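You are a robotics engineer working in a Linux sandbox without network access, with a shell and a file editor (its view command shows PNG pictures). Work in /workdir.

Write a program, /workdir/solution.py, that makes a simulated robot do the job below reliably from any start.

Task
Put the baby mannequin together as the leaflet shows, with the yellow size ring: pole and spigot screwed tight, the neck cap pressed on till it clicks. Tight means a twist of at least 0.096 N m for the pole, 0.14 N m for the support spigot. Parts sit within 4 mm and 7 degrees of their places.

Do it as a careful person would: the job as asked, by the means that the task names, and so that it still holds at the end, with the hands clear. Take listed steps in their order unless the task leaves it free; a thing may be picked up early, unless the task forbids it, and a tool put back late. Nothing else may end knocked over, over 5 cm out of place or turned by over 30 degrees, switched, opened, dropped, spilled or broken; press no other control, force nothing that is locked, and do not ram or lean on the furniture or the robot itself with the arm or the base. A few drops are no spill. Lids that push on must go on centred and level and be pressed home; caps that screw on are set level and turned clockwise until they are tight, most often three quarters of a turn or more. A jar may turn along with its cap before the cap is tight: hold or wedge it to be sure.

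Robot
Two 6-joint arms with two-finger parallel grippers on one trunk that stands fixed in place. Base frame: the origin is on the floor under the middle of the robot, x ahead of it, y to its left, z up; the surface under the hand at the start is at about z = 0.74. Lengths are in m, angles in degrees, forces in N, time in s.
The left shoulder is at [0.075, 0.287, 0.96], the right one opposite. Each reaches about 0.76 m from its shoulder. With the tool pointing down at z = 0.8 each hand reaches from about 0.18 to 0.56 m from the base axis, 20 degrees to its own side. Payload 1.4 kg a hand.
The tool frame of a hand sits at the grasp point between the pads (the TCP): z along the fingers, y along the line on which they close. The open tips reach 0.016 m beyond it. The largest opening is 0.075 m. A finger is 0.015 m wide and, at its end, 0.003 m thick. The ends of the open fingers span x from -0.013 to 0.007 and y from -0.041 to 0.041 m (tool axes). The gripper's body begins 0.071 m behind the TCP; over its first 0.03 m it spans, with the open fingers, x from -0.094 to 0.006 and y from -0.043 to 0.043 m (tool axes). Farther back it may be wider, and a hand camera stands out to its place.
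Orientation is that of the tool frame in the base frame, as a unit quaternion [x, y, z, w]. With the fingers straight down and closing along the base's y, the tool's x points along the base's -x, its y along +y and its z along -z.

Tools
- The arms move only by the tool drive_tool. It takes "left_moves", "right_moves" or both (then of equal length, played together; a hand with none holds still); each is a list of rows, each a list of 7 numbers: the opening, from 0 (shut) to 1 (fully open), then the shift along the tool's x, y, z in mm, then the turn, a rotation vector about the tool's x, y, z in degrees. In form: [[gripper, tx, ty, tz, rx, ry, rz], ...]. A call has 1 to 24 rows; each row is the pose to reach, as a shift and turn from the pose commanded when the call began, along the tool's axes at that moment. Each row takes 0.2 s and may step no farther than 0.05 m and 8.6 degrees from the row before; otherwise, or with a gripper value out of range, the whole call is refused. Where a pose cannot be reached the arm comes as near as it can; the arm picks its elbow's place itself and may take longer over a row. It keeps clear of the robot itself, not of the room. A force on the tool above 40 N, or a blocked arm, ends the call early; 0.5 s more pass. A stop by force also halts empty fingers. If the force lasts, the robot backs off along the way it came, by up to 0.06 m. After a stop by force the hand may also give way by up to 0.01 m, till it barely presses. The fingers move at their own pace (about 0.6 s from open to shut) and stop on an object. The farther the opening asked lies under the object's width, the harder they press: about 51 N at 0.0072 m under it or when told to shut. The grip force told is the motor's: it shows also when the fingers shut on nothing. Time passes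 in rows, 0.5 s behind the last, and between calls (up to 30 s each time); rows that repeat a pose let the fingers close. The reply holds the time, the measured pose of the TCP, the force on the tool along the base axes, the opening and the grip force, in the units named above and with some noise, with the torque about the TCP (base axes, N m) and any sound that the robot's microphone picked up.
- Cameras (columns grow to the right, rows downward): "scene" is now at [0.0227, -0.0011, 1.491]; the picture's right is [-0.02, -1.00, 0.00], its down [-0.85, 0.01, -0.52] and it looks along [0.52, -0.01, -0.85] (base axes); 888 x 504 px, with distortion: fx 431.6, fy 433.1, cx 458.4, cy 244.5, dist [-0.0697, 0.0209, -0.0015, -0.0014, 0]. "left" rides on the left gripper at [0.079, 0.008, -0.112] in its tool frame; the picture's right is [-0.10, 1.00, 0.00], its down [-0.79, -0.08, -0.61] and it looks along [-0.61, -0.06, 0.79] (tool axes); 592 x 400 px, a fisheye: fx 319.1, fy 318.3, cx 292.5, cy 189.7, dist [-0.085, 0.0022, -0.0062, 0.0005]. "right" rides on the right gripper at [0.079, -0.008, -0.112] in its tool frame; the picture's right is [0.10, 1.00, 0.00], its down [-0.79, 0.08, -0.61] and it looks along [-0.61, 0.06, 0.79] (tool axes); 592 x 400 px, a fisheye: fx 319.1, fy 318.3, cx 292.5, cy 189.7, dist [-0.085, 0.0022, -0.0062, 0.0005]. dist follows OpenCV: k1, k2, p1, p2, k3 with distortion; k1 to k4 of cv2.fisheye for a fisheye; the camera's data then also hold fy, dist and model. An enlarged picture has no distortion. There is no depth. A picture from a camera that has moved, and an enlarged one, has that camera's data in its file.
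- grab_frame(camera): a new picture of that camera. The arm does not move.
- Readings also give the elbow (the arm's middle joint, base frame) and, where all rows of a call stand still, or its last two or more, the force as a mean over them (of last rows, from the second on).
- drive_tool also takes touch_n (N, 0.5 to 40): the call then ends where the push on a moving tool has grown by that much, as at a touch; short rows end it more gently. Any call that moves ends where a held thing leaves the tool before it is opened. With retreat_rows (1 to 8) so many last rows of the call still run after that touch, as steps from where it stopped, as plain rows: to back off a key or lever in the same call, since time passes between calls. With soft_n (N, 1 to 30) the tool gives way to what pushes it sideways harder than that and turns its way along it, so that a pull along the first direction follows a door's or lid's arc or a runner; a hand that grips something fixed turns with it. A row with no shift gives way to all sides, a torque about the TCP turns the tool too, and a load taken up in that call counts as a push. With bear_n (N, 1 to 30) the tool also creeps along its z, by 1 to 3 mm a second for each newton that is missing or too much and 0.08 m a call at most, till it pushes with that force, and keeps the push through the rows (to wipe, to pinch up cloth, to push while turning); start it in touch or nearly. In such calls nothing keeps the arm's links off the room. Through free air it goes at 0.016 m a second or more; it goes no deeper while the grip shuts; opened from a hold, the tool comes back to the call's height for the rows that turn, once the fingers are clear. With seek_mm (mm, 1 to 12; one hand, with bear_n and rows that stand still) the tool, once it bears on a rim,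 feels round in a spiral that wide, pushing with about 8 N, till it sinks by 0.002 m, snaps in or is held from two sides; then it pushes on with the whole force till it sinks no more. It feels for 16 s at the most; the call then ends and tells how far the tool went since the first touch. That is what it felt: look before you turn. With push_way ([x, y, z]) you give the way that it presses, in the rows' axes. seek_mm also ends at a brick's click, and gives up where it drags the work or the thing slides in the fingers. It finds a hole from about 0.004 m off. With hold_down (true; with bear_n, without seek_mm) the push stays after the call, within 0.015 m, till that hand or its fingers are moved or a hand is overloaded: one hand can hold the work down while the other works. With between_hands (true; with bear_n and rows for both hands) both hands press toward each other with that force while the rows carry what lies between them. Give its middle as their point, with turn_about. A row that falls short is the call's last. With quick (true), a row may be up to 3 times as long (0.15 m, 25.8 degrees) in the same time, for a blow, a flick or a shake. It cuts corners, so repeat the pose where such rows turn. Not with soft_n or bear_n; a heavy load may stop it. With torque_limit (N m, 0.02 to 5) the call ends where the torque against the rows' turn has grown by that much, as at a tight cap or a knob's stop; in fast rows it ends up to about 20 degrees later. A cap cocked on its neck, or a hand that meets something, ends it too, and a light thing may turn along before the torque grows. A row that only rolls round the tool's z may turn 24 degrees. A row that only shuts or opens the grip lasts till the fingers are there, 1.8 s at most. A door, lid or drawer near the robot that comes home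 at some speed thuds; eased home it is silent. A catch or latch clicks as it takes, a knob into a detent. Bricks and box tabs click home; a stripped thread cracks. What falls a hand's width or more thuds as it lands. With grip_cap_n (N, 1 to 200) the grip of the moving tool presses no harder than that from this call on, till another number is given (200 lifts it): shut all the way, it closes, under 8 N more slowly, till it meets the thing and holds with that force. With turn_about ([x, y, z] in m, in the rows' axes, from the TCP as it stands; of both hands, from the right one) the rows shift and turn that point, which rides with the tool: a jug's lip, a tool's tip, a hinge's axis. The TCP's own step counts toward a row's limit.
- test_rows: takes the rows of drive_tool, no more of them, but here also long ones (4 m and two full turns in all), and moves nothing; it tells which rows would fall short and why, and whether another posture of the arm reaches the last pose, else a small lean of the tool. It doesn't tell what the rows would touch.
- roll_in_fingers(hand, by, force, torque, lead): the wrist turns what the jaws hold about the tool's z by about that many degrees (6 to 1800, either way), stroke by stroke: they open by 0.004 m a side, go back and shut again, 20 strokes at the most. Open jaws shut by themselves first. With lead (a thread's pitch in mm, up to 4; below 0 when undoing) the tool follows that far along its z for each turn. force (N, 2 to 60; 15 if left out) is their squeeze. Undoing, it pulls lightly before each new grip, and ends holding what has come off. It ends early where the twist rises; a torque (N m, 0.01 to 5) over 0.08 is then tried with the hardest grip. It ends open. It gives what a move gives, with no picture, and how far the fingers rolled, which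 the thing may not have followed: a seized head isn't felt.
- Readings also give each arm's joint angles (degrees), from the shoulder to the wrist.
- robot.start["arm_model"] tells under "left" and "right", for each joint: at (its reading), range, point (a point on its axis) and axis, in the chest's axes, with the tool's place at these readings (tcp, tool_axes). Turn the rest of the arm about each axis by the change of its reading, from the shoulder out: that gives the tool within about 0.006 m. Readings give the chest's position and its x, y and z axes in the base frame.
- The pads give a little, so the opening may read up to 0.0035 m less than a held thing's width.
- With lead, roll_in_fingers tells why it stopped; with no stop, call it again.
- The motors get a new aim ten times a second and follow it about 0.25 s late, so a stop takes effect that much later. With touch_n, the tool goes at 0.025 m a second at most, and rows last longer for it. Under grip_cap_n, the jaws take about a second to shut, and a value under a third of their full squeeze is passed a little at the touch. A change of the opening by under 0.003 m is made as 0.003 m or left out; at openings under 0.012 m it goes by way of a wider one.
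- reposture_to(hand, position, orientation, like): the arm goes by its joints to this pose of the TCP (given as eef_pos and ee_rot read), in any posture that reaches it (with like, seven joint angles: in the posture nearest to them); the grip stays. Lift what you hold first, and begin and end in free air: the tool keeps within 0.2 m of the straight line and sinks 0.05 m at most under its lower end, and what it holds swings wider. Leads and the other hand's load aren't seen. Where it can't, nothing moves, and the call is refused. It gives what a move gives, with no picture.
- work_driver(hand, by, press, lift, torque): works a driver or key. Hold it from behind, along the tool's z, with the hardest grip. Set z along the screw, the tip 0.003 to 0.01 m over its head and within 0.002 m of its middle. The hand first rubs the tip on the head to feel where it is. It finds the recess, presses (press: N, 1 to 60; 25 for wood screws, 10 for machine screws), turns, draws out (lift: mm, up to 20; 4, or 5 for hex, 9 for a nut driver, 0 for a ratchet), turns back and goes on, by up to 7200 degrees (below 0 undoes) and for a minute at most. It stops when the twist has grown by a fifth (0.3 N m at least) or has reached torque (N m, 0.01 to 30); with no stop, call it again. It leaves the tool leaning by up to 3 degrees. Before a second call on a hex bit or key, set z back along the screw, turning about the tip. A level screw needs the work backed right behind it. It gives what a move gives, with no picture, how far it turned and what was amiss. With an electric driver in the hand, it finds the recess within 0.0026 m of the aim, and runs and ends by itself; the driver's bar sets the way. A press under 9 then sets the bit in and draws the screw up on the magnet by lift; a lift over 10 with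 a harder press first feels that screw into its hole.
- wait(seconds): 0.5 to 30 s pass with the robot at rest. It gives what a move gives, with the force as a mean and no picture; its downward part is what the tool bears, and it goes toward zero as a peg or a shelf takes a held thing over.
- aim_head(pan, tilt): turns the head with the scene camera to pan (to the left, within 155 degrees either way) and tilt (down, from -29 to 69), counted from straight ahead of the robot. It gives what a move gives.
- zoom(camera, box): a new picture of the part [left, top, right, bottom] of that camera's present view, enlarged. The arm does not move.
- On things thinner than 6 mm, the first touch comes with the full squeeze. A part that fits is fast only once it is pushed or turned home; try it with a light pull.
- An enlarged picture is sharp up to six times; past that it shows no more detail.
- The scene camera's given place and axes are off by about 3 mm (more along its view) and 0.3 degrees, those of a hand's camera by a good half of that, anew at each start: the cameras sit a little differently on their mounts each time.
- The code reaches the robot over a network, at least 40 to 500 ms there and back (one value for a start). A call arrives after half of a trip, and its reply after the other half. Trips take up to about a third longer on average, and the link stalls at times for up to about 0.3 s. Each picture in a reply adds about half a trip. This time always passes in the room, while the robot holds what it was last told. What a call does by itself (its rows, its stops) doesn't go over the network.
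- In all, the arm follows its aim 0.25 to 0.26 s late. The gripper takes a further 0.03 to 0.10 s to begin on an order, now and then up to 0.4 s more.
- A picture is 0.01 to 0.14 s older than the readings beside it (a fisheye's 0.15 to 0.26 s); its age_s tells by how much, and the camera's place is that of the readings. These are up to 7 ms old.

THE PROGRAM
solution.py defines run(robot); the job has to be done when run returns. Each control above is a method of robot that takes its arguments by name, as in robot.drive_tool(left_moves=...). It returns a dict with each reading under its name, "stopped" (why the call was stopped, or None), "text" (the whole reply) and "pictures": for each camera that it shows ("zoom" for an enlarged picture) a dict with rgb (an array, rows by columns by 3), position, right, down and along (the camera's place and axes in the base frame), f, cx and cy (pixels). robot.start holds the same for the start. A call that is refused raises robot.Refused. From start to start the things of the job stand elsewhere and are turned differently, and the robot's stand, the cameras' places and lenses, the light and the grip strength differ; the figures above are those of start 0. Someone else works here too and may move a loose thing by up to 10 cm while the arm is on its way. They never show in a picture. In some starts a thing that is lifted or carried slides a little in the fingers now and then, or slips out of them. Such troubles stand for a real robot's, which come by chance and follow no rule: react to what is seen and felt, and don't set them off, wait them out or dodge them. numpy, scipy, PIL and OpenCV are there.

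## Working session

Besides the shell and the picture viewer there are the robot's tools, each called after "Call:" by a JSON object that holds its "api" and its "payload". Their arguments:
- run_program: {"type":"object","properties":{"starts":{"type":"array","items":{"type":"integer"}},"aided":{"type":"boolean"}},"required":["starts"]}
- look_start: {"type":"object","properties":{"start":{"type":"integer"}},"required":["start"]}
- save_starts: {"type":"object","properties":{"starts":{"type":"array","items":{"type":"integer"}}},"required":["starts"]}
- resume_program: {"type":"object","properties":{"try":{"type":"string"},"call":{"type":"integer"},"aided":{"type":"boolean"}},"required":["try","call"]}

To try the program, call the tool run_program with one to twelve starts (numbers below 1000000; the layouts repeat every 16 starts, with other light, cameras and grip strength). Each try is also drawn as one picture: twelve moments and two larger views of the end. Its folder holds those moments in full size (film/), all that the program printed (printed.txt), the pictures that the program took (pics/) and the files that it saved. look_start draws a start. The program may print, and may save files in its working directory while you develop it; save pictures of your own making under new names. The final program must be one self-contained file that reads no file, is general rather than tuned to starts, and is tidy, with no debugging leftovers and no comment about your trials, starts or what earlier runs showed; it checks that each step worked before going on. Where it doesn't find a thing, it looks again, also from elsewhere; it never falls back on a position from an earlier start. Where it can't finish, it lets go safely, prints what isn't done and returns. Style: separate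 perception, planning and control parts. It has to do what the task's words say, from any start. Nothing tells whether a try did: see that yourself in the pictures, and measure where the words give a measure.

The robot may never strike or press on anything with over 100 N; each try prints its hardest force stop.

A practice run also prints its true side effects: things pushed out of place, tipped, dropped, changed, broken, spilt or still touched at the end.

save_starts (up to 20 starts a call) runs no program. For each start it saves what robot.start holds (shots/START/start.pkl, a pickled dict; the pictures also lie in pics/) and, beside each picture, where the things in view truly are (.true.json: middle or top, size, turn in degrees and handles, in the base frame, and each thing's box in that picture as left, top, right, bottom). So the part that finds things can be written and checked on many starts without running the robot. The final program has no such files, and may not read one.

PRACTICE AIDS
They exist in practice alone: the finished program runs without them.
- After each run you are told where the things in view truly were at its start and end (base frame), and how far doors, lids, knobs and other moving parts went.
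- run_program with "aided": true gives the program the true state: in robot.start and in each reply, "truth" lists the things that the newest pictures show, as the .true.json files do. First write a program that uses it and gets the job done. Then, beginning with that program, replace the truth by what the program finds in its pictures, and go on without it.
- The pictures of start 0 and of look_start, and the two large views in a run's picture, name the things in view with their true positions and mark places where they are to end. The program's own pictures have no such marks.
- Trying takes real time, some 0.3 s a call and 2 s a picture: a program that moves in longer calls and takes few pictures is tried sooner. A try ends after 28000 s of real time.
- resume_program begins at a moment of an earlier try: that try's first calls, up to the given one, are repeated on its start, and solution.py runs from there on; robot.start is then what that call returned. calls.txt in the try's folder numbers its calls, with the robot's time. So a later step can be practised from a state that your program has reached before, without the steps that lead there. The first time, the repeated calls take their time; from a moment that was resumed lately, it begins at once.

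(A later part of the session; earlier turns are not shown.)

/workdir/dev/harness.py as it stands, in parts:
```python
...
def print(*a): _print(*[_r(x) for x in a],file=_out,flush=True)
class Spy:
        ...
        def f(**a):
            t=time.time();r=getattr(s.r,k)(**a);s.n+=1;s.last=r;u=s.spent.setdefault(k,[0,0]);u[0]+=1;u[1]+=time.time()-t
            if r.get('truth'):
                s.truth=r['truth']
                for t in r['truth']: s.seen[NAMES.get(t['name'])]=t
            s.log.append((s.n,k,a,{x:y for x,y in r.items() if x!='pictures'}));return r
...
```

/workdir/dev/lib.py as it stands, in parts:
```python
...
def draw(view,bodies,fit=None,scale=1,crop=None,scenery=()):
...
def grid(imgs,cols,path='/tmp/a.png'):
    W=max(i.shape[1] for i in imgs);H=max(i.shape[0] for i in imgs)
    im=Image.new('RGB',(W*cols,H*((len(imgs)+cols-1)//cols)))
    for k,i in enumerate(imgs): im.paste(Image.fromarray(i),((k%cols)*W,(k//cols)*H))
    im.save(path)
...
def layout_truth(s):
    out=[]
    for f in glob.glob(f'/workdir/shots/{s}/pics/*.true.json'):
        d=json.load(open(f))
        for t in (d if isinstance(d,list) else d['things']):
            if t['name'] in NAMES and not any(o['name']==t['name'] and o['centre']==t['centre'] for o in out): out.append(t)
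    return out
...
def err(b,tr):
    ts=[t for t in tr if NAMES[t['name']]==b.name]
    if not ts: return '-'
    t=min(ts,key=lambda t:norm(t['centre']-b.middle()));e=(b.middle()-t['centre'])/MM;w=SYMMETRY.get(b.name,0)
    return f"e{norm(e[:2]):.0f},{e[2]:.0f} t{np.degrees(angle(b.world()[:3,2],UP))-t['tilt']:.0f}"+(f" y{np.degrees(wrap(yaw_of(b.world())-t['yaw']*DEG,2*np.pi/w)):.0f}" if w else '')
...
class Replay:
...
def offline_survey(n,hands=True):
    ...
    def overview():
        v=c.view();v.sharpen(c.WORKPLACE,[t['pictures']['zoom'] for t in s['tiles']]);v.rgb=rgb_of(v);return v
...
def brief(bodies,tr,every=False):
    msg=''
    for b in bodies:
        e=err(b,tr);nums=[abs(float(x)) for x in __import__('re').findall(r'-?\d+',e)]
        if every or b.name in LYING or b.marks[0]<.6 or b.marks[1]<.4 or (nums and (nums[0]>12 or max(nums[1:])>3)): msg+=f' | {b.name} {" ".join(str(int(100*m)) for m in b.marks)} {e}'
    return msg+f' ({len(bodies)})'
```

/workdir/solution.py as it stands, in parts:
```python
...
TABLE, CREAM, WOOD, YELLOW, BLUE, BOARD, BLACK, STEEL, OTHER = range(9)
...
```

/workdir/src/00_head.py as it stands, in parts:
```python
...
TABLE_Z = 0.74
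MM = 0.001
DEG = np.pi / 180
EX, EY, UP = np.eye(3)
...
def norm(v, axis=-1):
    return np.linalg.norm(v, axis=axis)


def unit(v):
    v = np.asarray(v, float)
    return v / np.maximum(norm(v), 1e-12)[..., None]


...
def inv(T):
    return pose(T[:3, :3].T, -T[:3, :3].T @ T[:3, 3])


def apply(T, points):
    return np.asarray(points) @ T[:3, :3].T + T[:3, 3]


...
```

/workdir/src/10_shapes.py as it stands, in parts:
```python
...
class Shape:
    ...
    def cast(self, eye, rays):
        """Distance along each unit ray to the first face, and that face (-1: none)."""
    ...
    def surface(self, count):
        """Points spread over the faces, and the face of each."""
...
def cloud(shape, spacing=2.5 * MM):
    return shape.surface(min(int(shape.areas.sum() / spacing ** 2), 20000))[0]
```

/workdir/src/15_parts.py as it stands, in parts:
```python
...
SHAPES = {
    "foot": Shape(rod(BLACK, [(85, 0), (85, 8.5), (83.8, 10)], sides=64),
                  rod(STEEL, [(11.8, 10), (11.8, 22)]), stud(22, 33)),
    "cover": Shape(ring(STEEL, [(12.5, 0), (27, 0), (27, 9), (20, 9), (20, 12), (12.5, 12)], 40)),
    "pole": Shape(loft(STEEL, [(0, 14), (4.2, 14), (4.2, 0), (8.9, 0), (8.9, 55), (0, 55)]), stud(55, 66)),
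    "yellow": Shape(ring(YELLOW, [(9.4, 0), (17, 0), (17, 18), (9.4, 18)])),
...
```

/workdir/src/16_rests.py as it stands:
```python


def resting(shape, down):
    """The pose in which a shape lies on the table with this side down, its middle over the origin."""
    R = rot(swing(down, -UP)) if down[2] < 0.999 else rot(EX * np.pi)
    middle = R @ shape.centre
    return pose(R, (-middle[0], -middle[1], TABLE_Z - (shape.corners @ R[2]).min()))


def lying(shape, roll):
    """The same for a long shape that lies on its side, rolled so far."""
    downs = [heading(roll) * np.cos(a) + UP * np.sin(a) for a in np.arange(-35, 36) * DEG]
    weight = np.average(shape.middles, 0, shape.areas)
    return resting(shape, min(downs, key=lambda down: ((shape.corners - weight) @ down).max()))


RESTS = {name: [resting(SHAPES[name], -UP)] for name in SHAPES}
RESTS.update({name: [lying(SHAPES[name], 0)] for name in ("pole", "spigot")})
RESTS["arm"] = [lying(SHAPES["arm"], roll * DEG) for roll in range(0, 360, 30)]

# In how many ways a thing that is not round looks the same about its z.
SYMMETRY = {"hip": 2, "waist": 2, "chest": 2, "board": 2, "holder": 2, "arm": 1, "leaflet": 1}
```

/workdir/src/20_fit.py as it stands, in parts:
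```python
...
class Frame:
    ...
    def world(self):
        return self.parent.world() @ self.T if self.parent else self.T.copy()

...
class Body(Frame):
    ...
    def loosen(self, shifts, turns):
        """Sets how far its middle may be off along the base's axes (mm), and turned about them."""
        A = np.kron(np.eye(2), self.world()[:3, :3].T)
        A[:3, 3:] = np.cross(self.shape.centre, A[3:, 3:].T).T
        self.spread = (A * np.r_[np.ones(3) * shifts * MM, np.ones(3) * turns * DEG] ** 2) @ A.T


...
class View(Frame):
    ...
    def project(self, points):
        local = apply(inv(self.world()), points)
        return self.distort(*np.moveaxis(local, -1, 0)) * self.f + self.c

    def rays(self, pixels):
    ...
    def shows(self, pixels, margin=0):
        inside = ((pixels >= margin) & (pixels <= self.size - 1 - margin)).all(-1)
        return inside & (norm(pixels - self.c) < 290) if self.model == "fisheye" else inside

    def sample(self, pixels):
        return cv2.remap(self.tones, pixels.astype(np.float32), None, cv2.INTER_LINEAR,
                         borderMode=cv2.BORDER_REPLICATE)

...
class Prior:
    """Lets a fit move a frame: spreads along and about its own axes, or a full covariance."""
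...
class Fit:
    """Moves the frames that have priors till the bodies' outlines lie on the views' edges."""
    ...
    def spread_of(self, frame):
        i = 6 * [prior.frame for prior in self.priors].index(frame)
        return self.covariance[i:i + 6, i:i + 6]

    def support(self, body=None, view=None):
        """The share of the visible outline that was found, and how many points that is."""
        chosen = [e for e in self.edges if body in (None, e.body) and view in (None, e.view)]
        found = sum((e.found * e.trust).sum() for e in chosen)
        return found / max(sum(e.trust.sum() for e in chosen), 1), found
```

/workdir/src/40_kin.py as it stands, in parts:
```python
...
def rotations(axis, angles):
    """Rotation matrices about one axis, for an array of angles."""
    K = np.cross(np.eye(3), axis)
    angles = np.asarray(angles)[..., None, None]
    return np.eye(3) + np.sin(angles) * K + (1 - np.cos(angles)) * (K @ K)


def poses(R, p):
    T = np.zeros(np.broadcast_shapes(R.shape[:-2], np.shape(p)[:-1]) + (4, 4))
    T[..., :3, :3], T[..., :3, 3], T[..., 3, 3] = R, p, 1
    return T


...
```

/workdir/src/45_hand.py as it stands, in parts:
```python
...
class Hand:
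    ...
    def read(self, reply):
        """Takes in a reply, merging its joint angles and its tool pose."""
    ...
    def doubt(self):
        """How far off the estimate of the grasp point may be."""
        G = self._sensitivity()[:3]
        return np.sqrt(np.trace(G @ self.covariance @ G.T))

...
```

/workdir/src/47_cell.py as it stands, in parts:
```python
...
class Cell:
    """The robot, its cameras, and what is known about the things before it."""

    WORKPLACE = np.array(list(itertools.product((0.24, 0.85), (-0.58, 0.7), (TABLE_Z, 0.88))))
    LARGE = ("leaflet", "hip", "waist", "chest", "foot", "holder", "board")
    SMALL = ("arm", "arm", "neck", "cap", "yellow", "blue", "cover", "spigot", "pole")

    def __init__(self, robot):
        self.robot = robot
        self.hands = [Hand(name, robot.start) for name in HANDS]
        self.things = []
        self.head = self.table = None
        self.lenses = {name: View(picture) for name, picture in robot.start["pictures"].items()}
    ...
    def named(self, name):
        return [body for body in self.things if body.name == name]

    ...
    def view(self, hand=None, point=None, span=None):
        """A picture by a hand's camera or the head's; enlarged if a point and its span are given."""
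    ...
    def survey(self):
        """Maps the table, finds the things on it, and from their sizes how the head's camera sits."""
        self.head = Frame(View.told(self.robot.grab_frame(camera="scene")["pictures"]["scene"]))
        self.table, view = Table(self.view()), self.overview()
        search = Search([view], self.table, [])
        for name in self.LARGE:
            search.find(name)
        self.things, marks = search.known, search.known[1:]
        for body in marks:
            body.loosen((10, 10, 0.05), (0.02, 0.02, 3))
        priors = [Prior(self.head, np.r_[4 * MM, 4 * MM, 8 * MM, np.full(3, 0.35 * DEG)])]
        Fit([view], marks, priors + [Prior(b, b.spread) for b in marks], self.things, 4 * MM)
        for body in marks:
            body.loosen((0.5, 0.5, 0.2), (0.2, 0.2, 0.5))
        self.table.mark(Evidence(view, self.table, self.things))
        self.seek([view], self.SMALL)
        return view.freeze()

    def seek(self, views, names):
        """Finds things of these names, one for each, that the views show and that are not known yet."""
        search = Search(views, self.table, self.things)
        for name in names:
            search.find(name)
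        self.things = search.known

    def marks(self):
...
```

View /tmp/a.png

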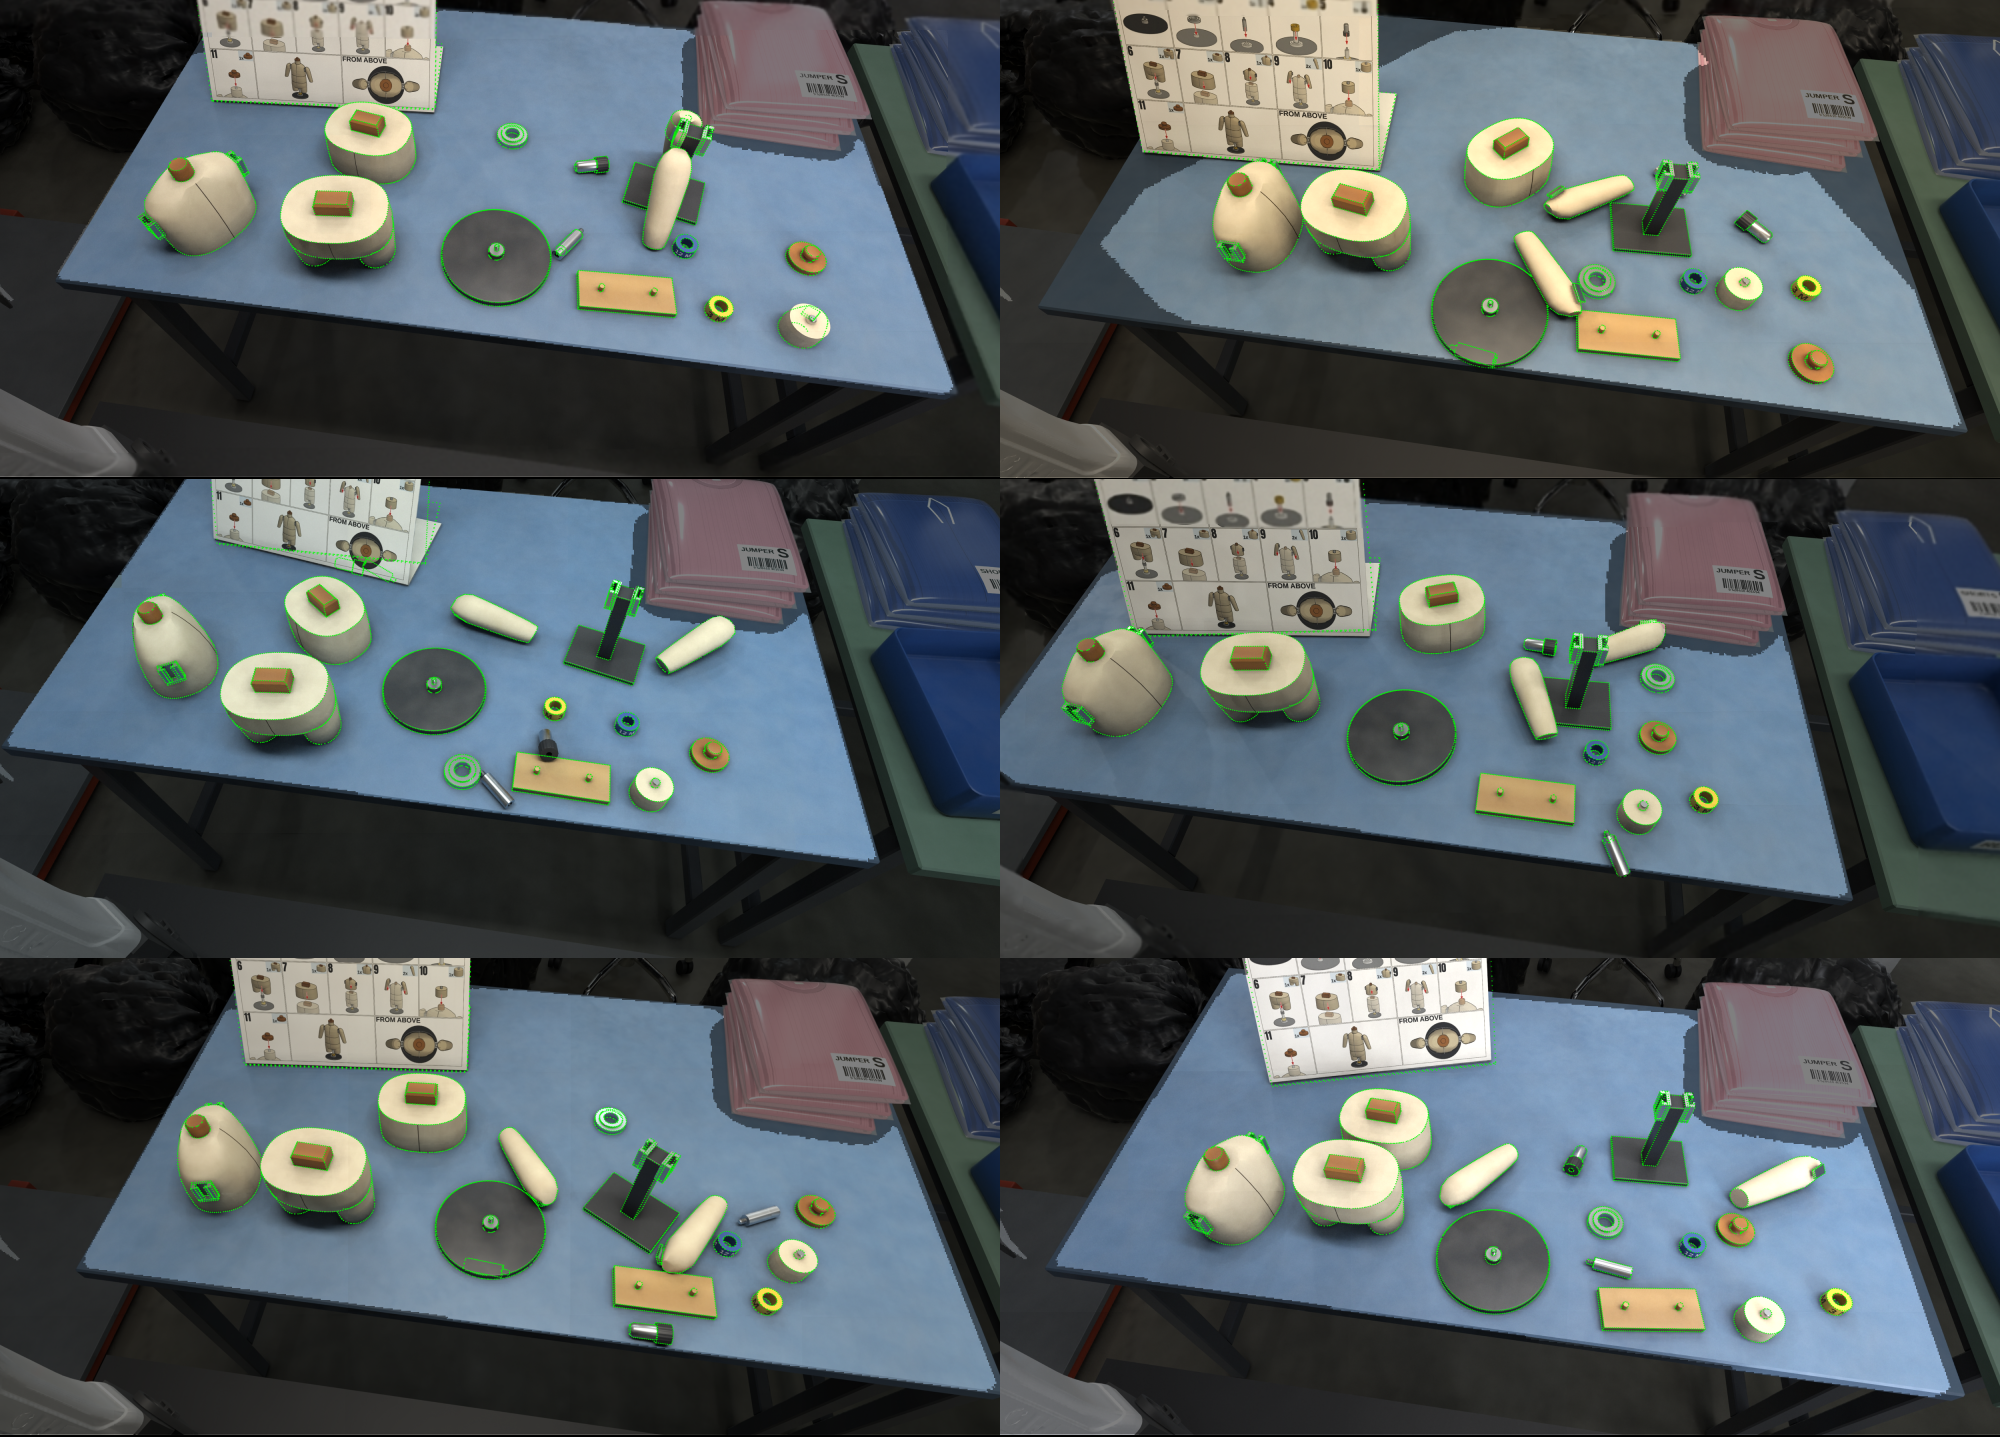

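```bash
cd /workdir && export OMP_NUM_THREADS=1 OPENBLAS_NUM_THREADS=1 && cat > src/46_find.py <<'E'

# ======================================================================================
# Perception: finding the things
# ======================================================================================

# For each material, the range of warmth, brightness and greenness in which it shows, the table's being zero.
LOOKS = np.array([[(-0.15, 0.14), (-1.3, 0.6), (-0.1, 0.1)], [(0.41, 0.68), (-0.8, 0.9), (-0.04, 0.12)],
                  [(0.93, 1.8), (-1.2, 0.5), (-0.12, 0.14)], [(0.7, 2.6), (-1.2, 0.8), (0.17, 0.9)],
                  [(-1.2, -0.21), (-1.6, 0.2), (-0.25, 0.02)], [(0.7, 1.0), (-0.7, 0.6), (-0.04, 0.15)],
                  [(0.15, 0.42), (-3, -0.15), (-0.08, 0.05)], [(0.14, 0.41), (-1.3, 1.2), (-0.06, 0.05)],
                  [(0.27, 0.48), (-0.3, 0.9), (-0.05, 0.05)], [(9, 9), (9, 9), (9, 9)]], np.float32)
BLUR = np.array([0.07, 0.25, 0.04], np.float32)
# How far glare widens these ranges downward and upward.
GLARE = np.array([(0.2, 0, 0), (0, 0, 0.1)], np.float32)
# How well a spot counts as explained by each material, whatever it looks like.
CREDIT = np.array([0, 0.4, 0.4, 0.4, 0.4, 0.4, 0.4, 0.6, 0.75, 0.75])
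# The least that a pose stays in doubt.
FLOOR = np.diag(np.repeat([0.3 * MM, 0.3 * DEG], 3) ** 2)


def disc(cells):
    return cv2.getStructuringElement(cv2.MORPH_ELLIPSE, (int(cells) | 1,) * 2)


class Table:
    """A map of the table's top: how far in from its edge each spot is, and where clutter lies."""
    CELL, SIZE, CORNER = 0.004, (350, 500), np.array([0.0, -1.0])

    def __init__(self, view):
        spots = np.moveaxis(np.indices(self.SIZE), 0, -1) * self.CELL + self.CORNER
        self.points = np.dstack([spots, np.full(self.SIZE, TABLE_Z)])
        tones = view.sample(view.project(self.points))[..., :3]
        middle = (np.abs(spots - (0.55, 0)) < (0.2, 0.45)).all(-1)
        plain = (np.abs(tones - np.median(tones[middle], 0)) < (0.13, 0.7, 0.06)).all(-1).astype(np.uint8)
        _, patches, sizes, _ = cv2.connectedComponentsWithStats(cv2.morphologyEx(plain, cv2.MORPH_OPEN, disc(7)))
        large = (patches > 0) & (sizes[patches, cv2.CC_STAT_AREA] * self.CELL ** 2 > 0.008)
        top = cv2.fillConvexPoly(np.zeros_like(plain), cv2.convexHull(cv2.findNonZero(large.astype(np.uint8))), 1)
        self.inside = self.CELL * np.subtract(*(cv2.distanceTransform(m, cv2.DIST_L2, 5) for m in (top, 1 - top)))
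        self.clutter = np.zeros(self.SIZE, bool)

    def index(self, points):
        cells = ((points[..., :2] - self.CORNER) / self.CELL).round().astype(int)
        return tuple(np.moveaxis(cells.clip(0, np.array(self.SIZE) - 1), -1, 0))

    def mark_clutter(self, evidence):
        """Takes for clutter the unknown patches in a view that are wider than any small part."""
        spots, shown = evidence.spots(self.points)
        strange = shown & np.isinf(evidence.depth[spots]) & (evidence.likeness[spots, TABLE] < 0.4)
        cores = cv2.erode((strange | (self.inside < 0.01)).astype(np.uint8), disc(0.1 / self.CELL))
        self.clutter = cv2.dilate(cores & (self.inside > 0.02), disc(0.13 / self.CELL)) > 0

    def relief(self, bodies, highest=0.02):
        """The height of the table and of the things on it, as far as these are flat."""
        heights = np.full(self.SIZE, TABLE_Z)
        for body in bodies:
            if body.name in FLAT or highest > 0.02:
                points = apply(body.world(), cloud(body.shape))
                points = points[points[:, 2] < TABLE_Z + highest]
                np.maximum.at(heights, self.index(points), points[:, 2])
        return heights

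    def hideouts(self, search):
        """Points of the table where a thing may lie that a search has not found."""
        unknown = (self.inside > 0.01) & ~self.clutter & (self.relief(search.known, 1.0) == TABLE_Z)
        for evidence in search.evidence:
            spots, shown = evidence.spots(self.points)
            unknown &= ~(shown & np.isinf(evidence.depth[spots]) & (evidence.likeness[spots, TABLE] > 0.6))
        unknown = cv2.erode((unknown & (self.points[..., 0] < 0.78)).astype(np.uint8), disc(3)) > 0
        return self.points[unknown] + UP * 0.01


class Evidence:
    """What each spot of a view looks like, and how well the things known so far explain it."""

    def __init__(self, view, table, known):
        self.view, self.eye, self.step = view, view.eye(), max(2, int(view.f[0] / 450))
        self.size = view.size // self.step
        whole = view.tones[:self.size[1] * self.step, :self.size[0] * self.step]
        tones = cv2.resize(whole, self.size.tolist(), interpolation=cv2.INTER_AREA).reshape(-1, 4)
        pixels = np.indices(self.size[::-1])[::-1].reshape(2, -1).T * self.step + (self.step - 1) / 2
        self.rays = view.rays(pixels)
        self.ground = self.eye + self.rays * ((TABLE_Z - self.eye[2]) / np.minimum(self.rays[:, 2:], -1e-3))
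        cells = table.index(self.ground)
        self.on_table = (table.inside[cells] > 0.006) & ~table.clutter[cells] & view.shows(pixels)
        self.depth, self.material = np.full(len(pixels), np.inf), np.where(self.on_table, TABLE, OTHER)
        for body in view.screens + list(known):
            self.add(body)
        bare = tones[self.material == TABLE, :3] if (self.material == TABLE).any() else tones[:, :3]
        glare, tones = tones[:, 3:], tones[:, :3] - np.median(bare, 0)
        self.likeness = np.stack([(np.minimum(tones - low + glare * GLARE[0], high - tones + glare * GLARE[1])
                                   / BLUR + 0.5).clip(0, 1).prod(1) for low, high in LOOKS.transpose(0, 2, 1)], 1)

    def add(self, body):
        back = inv(body.world())
        depth, face = body.shape.cast(apply(back, self.eye), self.rays @ back[:3, :3].T)
        nearer = depth < self.depth
        self.depth[nearer], self.material[nearer] = depth[nearer], body.shape.material[face[nearer]]

    def spots(self, points):
        pixels = self.view.project(points)
        shown = self.view.shows(pixels, self.step)
        column, row = np.moveaxis((pixels * shown[..., None] + 0.5).astype(int) // self.step, -1, 0)
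        return row * self.size[0] + column, shown

    def surplus(self, spots, material):
        """How much better a material would explain these spots than what is thought to be there."""
        present = self.material[spots]
        return self.likeness[spots, material] - np.maximum(self.likeness[spots, present], CREDIT[present])

    def weigh(self, points, areas, material):
        """For each set of points, the area by which they explain the view better, and the area that shows."""
        (spots, shown), depth = self.spots(points), norm(points - self.eye)
        areas = (((self.eye - points) * areas).sum(-1) / depth).clip(0) * (shown & (depth < self.depth[spots]))
        return (areas * self.surplus(spots, material)).sum(1), areas.sum(1)


@functools.cache
def sample_of(shape, count=220):
    """Points on the outside of a shape, their areas as vectors, and their materials; the shape shows an area of 1."""
    points, faces = shape.surface(count)
    seen = np.zeros(count, bool)
    for way in unit(np.array(list(itertools.product((-1, 0.1, 1), repeat=3)))):
        eye = shape.centre + way
        seen |= shape.cast(eye, unit(points - eye))[0] > norm(points - eye) - 1e-4
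    return points[seen], shape.normals[faces[seen]] * 4 / seen.sum(), shape.material[faces[seen]]


class Search:
    """Looks in some views for things that the known ones do not explain."""

    def __init__(self, views, table, known):
        self.views, self.table, self.known = views, table, list(known)
        self.evidence = [Evidence(view, table, known) for view in views]
        self.random = np.random.default_rng(len(views))

    def weigh(self, shape, T):
        points, areas, material = sample_of(shape)
        points, areas = (a @ np.swapaxes(T[:, :3, :3], 1, 2) for a in (points, areas))
        return np.sum([e.weigh(points + T[:, None, :3, 3], areas, material) for e in self.evidence], 0)

    def _settle(self, shape, R, middles, relief, eyes):
        """Poses with these axes that slide along their lines of sight till they rest on something."""
        spokes = (sample_of(shape)[0] - shape.centre) @ np.swapaxes(R, 1, 2)
        for _ in range(2):
            points = middles[:, None] + spokes
            clearance = (points[..., 2] - relief[self.table.index(points)]).min(1)
            middles = middles - (middles - eyes) * (clearance / (middles - eyes)[:, 2])[:, None]
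        return poses(R, middles - R @ shape.centre)

    def _seeds(self, shape, count):
        """Points at table level, and the eyes that see the shape's main colour there."""
        material, rows = np.bincount(shape.material, shape.areas).argmax(), []
        for e in self.evidence:
            spots = np.flatnonzero(e.on_table & (e.ground[:, 0] < 0.95))
            spots = spots[e.surplus(spots, material) > 0.45]
            rows.append(np.c_[e.ground[spots], np.tile(e.eye, (len(spots), 1))])
        rows = np.concatenate(rows)
        return np.hsplit(self.random.choice(rows, count) if len(rows) else rows, 2)

    def _likelihood(self, name, T):
        """How likely a thing is to rest in these poses: the lower, the likelier, and on the table only."""
        middles = T[:, :3, :3] @ SHAPES[name].centre + T[:, :3, 3]
        raised = (middles[:, 2] - apply(RESTS[name][0], SHAPES[name].centre)[2]).clip(0) / SHAPES[name].radius
        return (self.table.inside[self.table.index(middles)] > -0.008) / (1 + 0.25 * raised)

    @staticmethod
    def _distinct(name, T, worth, count, apart):
        """The best poses, but none that differs little from a better one, and not all at one place."""
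        shape, ways, R = SHAPES[name], SYMMETRY.get(name, 0), T[:, :3, :3]
        facing = R[:, :, 0] if ways == 1 else (R[:, :, 0, None] * R[:, None, :, 0]).reshape(-1, 9) * (ways > 0)
        marks = np.c_[(R @ shape.centre + T[:, :3, 3]) / shape.radius, R[:, :, 2], facing]
        worth, keep = worth.copy(), []
        while worth.max() > 0 and len(keep) < count:
            keep.append(worth.argmax())
            gaps = marks - marks[keep[-1]]
            worth *= (norm(gaps) > apart) * np.where(norm(gaps[:, :3]) < 1.5, 1 - 1.2 / count, 1)
        return keep

    def guesses(self, name, tilted):
        """The poses that explain the most: as the thing usually rests, or tilted anyhow."""
        shape, random = SHAPES[name], self.random
        relief = cv2.erode(self.table.relief(self.known), disc(3))
        middles, eyes = self._seeds(shape, 3000 if tilted else 1500)
        rests = random.choice(np.array(RESTS[name])[:, :3, :3], len(middles))
        R = rotations(UP, random.uniform(0, 2 * np.pi, len(middles))) @ rests
        if tilted and len(R):
            R[::2] = Rotation.random(len(R[::2]), random).as_matrix()
        T, worth = np.zeros((0, 4, 4)), np.zeros(0)
        for size, count in zip(np.geomspace(1, 0.05, 20), np.geomspace(200, 30, 20)):
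            if not len(R):
                return []
            tries = self._settle(shape, R, middles, relief, eyes)
            T, worth = np.r_[T, tries], np.r_[worth, self.weigh(shape, tries)[0] * self._likelihood(name, tries)]
            keep = self._distinct(name, T, worth, count, 0.25 + size / 2)
            T, worth, eyes, copies = T[keep], worth[keep], self.evidence[0].eye, np.repeat(T[keep], 6, 0)
            turns = random.normal(0, 0.4 * size, (len(copies), 3)) * (tilted, tilted, 1)
            R = rotations(EX, turns[:, 0]) @ rotations(EY, turns[:, 1]) @ rotations(UP, turns[:, 2]) @ copies[:, :3, :3]
            middles = copies[:, :3, :3] @ shape.centre + copies[:, :3, 3]
            middles[:, :2] += random.normal(0, 0.3 * size * shape.radius, (len(R), 2))
        return [T[k] for k in self._distinct(name, T, worth, 12 if tilted else 5, 0.5) if worth[k] > 0.4 * worth.max()]

    def judge(self, name, T, tilted):
        """Fits a guess to the edges: how good it then is, and the thing."""
        body = Body(name, SHAPES[name], T)
        if tilted:
            body.loosen((4, 4, 2), 8)
        else:
            body.T[2, 3] = TABLE_Z
            body.loosen((8, 8, 0.2), (0.1, 0.1, 10))
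        fit = Fit(self.views, [body], [Prior(body, body.spread)], self.known, max(4 * MM, 0.12 * body.shape.radius), 70)
        body.spread = fit.spread_of(body) + FLOOR
        gain, shown = self.weigh(body.shape, body.T[None])[:, 0] + 1e-9
        body.marks = fit.support()[0], gain / shown, shown
        sure = fit.support()[0] * (gain > 0.2 * shown) * (gain > 0.08)
        return sure ** 2 * gain / shown ** 0.5 * self._likelihood(name, body.T[None])[0], sure, gain, body

    def gather(self, names, least=0.55):
        """Finds a thing for each name, the surest first, and gives the names that are left."""
        names, anyhow = list(names), False
        while names:
            offers, left = [], len(names)
            for name in dict.fromkeys(names):
                tilted = anyhow or name in LYING
                offers += [self.judge(name, T, tilted) for T in self.guesses(name, tilted)]
            passed = set()
            for _, sure, gain, body in sorted(offers, key=lambda offer: -offer[0]):
                if sure > least and body.name in names and body.name not in passed:
                    passed.add(body.name)
                    if self.weigh(body.shape, body.T[None])[0, 0] > 0.75 * gain:
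                        names.remove(body.name)
                        self.add(body)
            if len(names) == left and (anyhow or set(names) <= set(LYING)):
                break
            anyhow = len(names) == left
        return names

    def add(self, body):
        self.known.append(body)
        for evidence in self.evidence:
            evidence.add(body)
E
cat >> src/16_rests.py <<'E'
LYING = ("arm", "pole", "spigot")
FLAT = ("foot", "holder", "board", "yellow", "blue", "cover")
E
python - <<'E'
p='/workdir/src/47_cell.py';s=open(p).read()
i=s.index('        self.table, view = Table');j=s.index('        for body in marks:')
s=s[:i]+'''        plain, view = self.view(), self.overview()
        self.table = Table(plain)
        search = Search([plain], self.table, [])
        search.gather(["leaflet"], 0.3)
        search = Search([view], self.table, search.known)
        search.gather(self.LARGE, 0.35)
        self.things = search.known
        marks = self.marks()
'''+s[j:]
s=s.replace('LARGE = ("leaflet", "hip"','LARGE = ("hip"').replace("self.table.mark(Evidence","self.table.mark_clutter(Evidence")
s=s.replace('''        for name in names:
            search.find(name)
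        self.things = search.known
''','''        left = search.gather(names)
        self.things = search.known
        return left, self.table.hideouts(search)
''')
open(p,'w').write(s)
E
sed -i '/^from scipy.spatial.distance/d' src/00_head.py
cat > /tmp/a.py <<'E'
exec(open('/workdir/dev/lib.py').read())
for n in map(int,sys.argv[1:]):
    tr=layout_truth(n%16);t0=time.time();c,views=offline_survey(n)
    print(n,brief([b for b in c.things if b.name not in LYING],tr),[round(b.marks[0],2) for b in c.things if b.name in LYING],round(time.time()-t0),flush=True)
    c.things=[b for b in c.things if b.name not in LYING];k=len(c.things);names=list(c.LARGE+c.SMALL)
    for b in c.things[1:]: names.remove(b.name)
    left,hide=c.seek(views,names)
    print('    ',brief(c.things[k:],tr),left,len(hide),round(time.time()-t0),flush=True)
    pickle.dump([(b.name,b.T) for b in c.things],open(f'/tmp/known{n}.pkl','wb'))
E
python /tmp/a.py 32 33 34 35 36 37 38 39 > /tmp/o1 & python /tmp/a.py 40 41 42 43 44 45 46 47 > /tmp/o2; wait; cat /tmp/o1 /tmp/o2
```

```text
32  | foot 58 87 160 e6,0 t0 | waist 53 89 110 e5,0 t0 y-0 | chest 51 78 94 e5,-1 t0 y-0 | hip 43 88 99 e5,0 t0 y-0 (12) [np.float64(0.87), np.float64(0.82), np.float64(0.72), np.float64(0.86)] 10
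      | arm 84 86 650 e5,-0 t2 y-42 | spigot 76 52 591 e5,-1 t-2 | pole 69 62 625 e7,-0 t0 | arm 80 83 447 e6,1 t-3 y-4 (4) [] 793 30
33  | yellow 88 75 19 e3,2 t10 (12) [np.float64(0.8), np.float64(0.83), np.float64(0.62), np.float64(0.77)] 11
      | arm 77 83 612 e2,1 t-2 y-0 | spigot 78 52 636 e3,-1 t1 | arm 81 79 383 e2,-0 t1 y-3 | pole 61 49 759 e1,-1 t-10 (4) [] 873 35
34  | leaflet 58 59 170 - | holder 36 66 115 e0,1 t0 y-0 (12) [np.float64(0.85), np.float64(0.79), np.float64(0.78), np.float64(0.73)] 10
      | arm 80 77 590 e1,0 t-1 y-2 | spigot 80 50 515 e1,-0 t-0 | pole 77 54 532 e0,1 t-1 | arm 81 78 470 e1,-0 t2 y-5 (4) [] 1212 31
35  (12) [np.float64(0.86), np.float64(0.79), np.float64(0.87), np.float64(0.75)] 10
      | arm 79 87 692 e8,1 t-1 y-3 | spigot 76 59 617 e7,-0 t-1 | arm 70 62 249 e8,-1 t1 y1 | pole 73 28 592 e7,1 t0 (4) [] 1484 34
36  | leaflet 44 43 142 - (12) [np.float64(0.8), np.float64(0.83), np.float64(0.68), np.float64(0.82)] 11
      | arm 79 87 658 e5,0 t-1 y-1 | pole 74 64 518 e5,0 t1 | spigot 74 51 695 e7,-0 t-1 | arm 82 82 661 e6,0 t0 y16 (4) [] 1204 31
37  (12) [np.float64(0.86), np.float64(0.71), np.float64(0.87), np.float64(0.71)] 11
      | arm 83 86 679 e3,-0 t-0 y4 | spigot 76 51 568 e3,-0 t-1 | arm 82 81 527 e2,-0 t1 y3 | pole 65 47 608 e3,1 t-1 (4) [] 964 35
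38  | leaflet 57 39 153 - | holder 73 39 116 - (12) [np.float64(0.86), np.float64(0.79), np.float64(0.63), np.float64(0.78)] 9
      | arm 83 84 512 e3,1 t-1 y-2 | pole 72 48 624 e3,1 t-1 | spigot 75 24 573 e2,-1 t-0 | arm 78 86 457 e0,-0 t-0 y-1 (4) [] 1504 29
39  | leaflet 59 49 161 - (12) [np.float64(0.82), np.float64(0.85), np.float64(0.82), np.float64(0.82)] 10
      | arm 76 80 699 e5,-0 t-1 y-2 | spigot 79 64 713 e4,-1 t0 | pole 77 52 507 e4,-0 t0 | arm 78 88 504 e4,0 t-1 y-2 (4) [] 1800 31
40  | leaflet 47 56 166 - | holder 56 48 110 e4,1 t0 y0 (12) [np.float64(0.79), np.float64(0.66), np.float64(0.81), np.float64(0.69)] 12
      | arm 83 71 701 e4,0 t1 y3 | spigot 73 45 534 e4,-1 t0 | pole 64 45 717 e1,2 t-1 | arm 71 22 89 e697,-9 t126 y136 (4) [] 989 30
41  (12) [np.float64(0.86), np.float64(0.87), np.float64(0.68), np.float64(0.79)] 10
      | arm 80 80 565 e10,-0 t0 y5 | pole 72 57 645 e9,-0 t-0 | spigot 72 57 615 e10,-1 t1 | arm 77 77 521 e9,0 t0 y-1 (4) [] 1411 31
42  | leaflet 43 47 156 - (12) [np.float64(0.86), np.float64(0.71), np.float64(0.84), np.float64(0.66)] 11
      | arm 77 75 501 e6,0 t-0 y1 | spigot 75 41 539 e7,-0 t0 | arm 75 71 647 e7,-1 t-4 y12 | pole 69 36 544 e6,-3 t-1 (4) [] 916 38
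43  | leaflet 38 41 163 - (12) [np.float64(0.81), np.float64(0.83), np.float64(0.76)] 12
      | arm 79 89 517 e4,0 t-1 y-2 | spigot 75 51 518 e5,-1 t1 | arm 72 82 632 e2,1 t-0 y2 | pole 65 37 346 e5,1 t-10 (4) [] 629 37
44  | leaflet 53 45 133 - (12) [np.float64(0.8), np.float64(0.59), np.float64(0.75), np.float64(0.58)] 11
      | arm 73 85 602 e5,-1 t-4 y9 | spigot 76 56 582 e5,-1 t-1 | arm 73 85 510 e5,1 t-0 y0 | pole 59 55 313 e6,6 t19 (4) [] 1508 39
45  | leaflet 57 54 155 - (12) [np.float64(0.86), np.float64(0.71), np.float64(0.78), np.float64(0.85)] 11
      | arm 80 84 545 e5,0 t0 y1 | pole 65 59 727 e4,3 t-1 | spigot 72 41 687 e5,-1 t-1 | arm 72 74 467 e5,1 t1 y-15 (4) [] 934 30
46  | leaflet 59 60 164 - | cover 69 52 111 e4,0 t170 (12) [np.float64(0.76), np.float64(0.73), np.float64(0.7), np.float64(0.7)] 11
      | arm 82 78 642 e3,-0 t1 y13 | spigot 75 50 340 e3,-1 t1 | arm 64 62 567 e4,0 t-0 y0 | pole 65 47 547 e3,-0 t-1 (4) [] 1870 35
47  (12) [np.float64(0.82), np.float64(0.76), np.float64(0.76), np.float64(0.64)] 12
      | arm 82 88 619 e1,0 t2 y-32 | spigot 77 74 487 e1,-1 t-2 | arm 77 86 568 e2,-0 t1 y-2 | pole 71 48 554 e1,1 t1 (4) [] 699 38
```

```bash
cd /workdir && export OMP_NUM_THREADS=1 OPENBLAS_NUM_THREADS=1 && cat > /tmp/b.py <<'E'
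exec(open('/workdir/dev/lib.py').read())
ims=[]
for n,name in ((46,'cover'),(33,'yellow'),(40,'arm')):
    c,views=offline_survey(n,name=='arm');tr=layout_truth(n%16)
    bad=c.named(name)[-1];S=Search(views,c.table,[b for b in c.things if b is not bad])
    for T in S.guesses(name,name=='arm')[:6]:
        q,sure,gain,b=S.judge(name,T,name=='arm');print(n,round(q,2),np.round(b.marks,2),err(b,tr),b.middle())
    if name=='arm':
        im=draw(views[0],c.things);
        for p in views[0].project(c.table.hideouts(S)-UP*.01): cv2.circle(im,tuple(p.astype(int)),2,(255,0,0),-1)
        ims.append(cv2.resize(im[:,200:2700],None,fx=.48,fy=.48,interpolation=cv2.INTER_AREA));print(bad.middle(),err(bad,tr))
        hv=[draw(v,c.things) for v in views[5:]]
grid(hv,2,'/tmp/b.png');top=ims[0];b=np.array(Image.open('/tmp/b.png'));Image.fromarray(np.r_[top[:,:1184],b]).save('/tmp/a.png')
E
python /tmp/b.py
```

```text
46 0.23 [0.68 0.46 1.19] e4,0 t0 [ 0.631 -0.246  0.746]
40 0.0 [0.54 0.13 0.84] e724,-34 t111 y-49 [0.823 0.448 0.778]
40 0.07 [0.6  0.24 0.71] e732,-36 t112 y-33 [0.829 0.455 0.776]
40 0.0 [0.59 0.18 0.84] e702,-36 t115 y-92 [0.84  0.422 0.776]
40 0.0 [0.43 0.16 0.94] e732,-36 t115 y-18 [0.812 0.458 0.776]
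40 0.0 [0.78 0.07 1.04] e685,-14 t45 y141 [0.827 0.408 0.798]
40 0.0 [0.65 0.02 1.25] e694,-13 t50 y151 [0.824 0.418 0.799]
[ 0.743 -0.281  0.765] e49,-47 t73 y172
```

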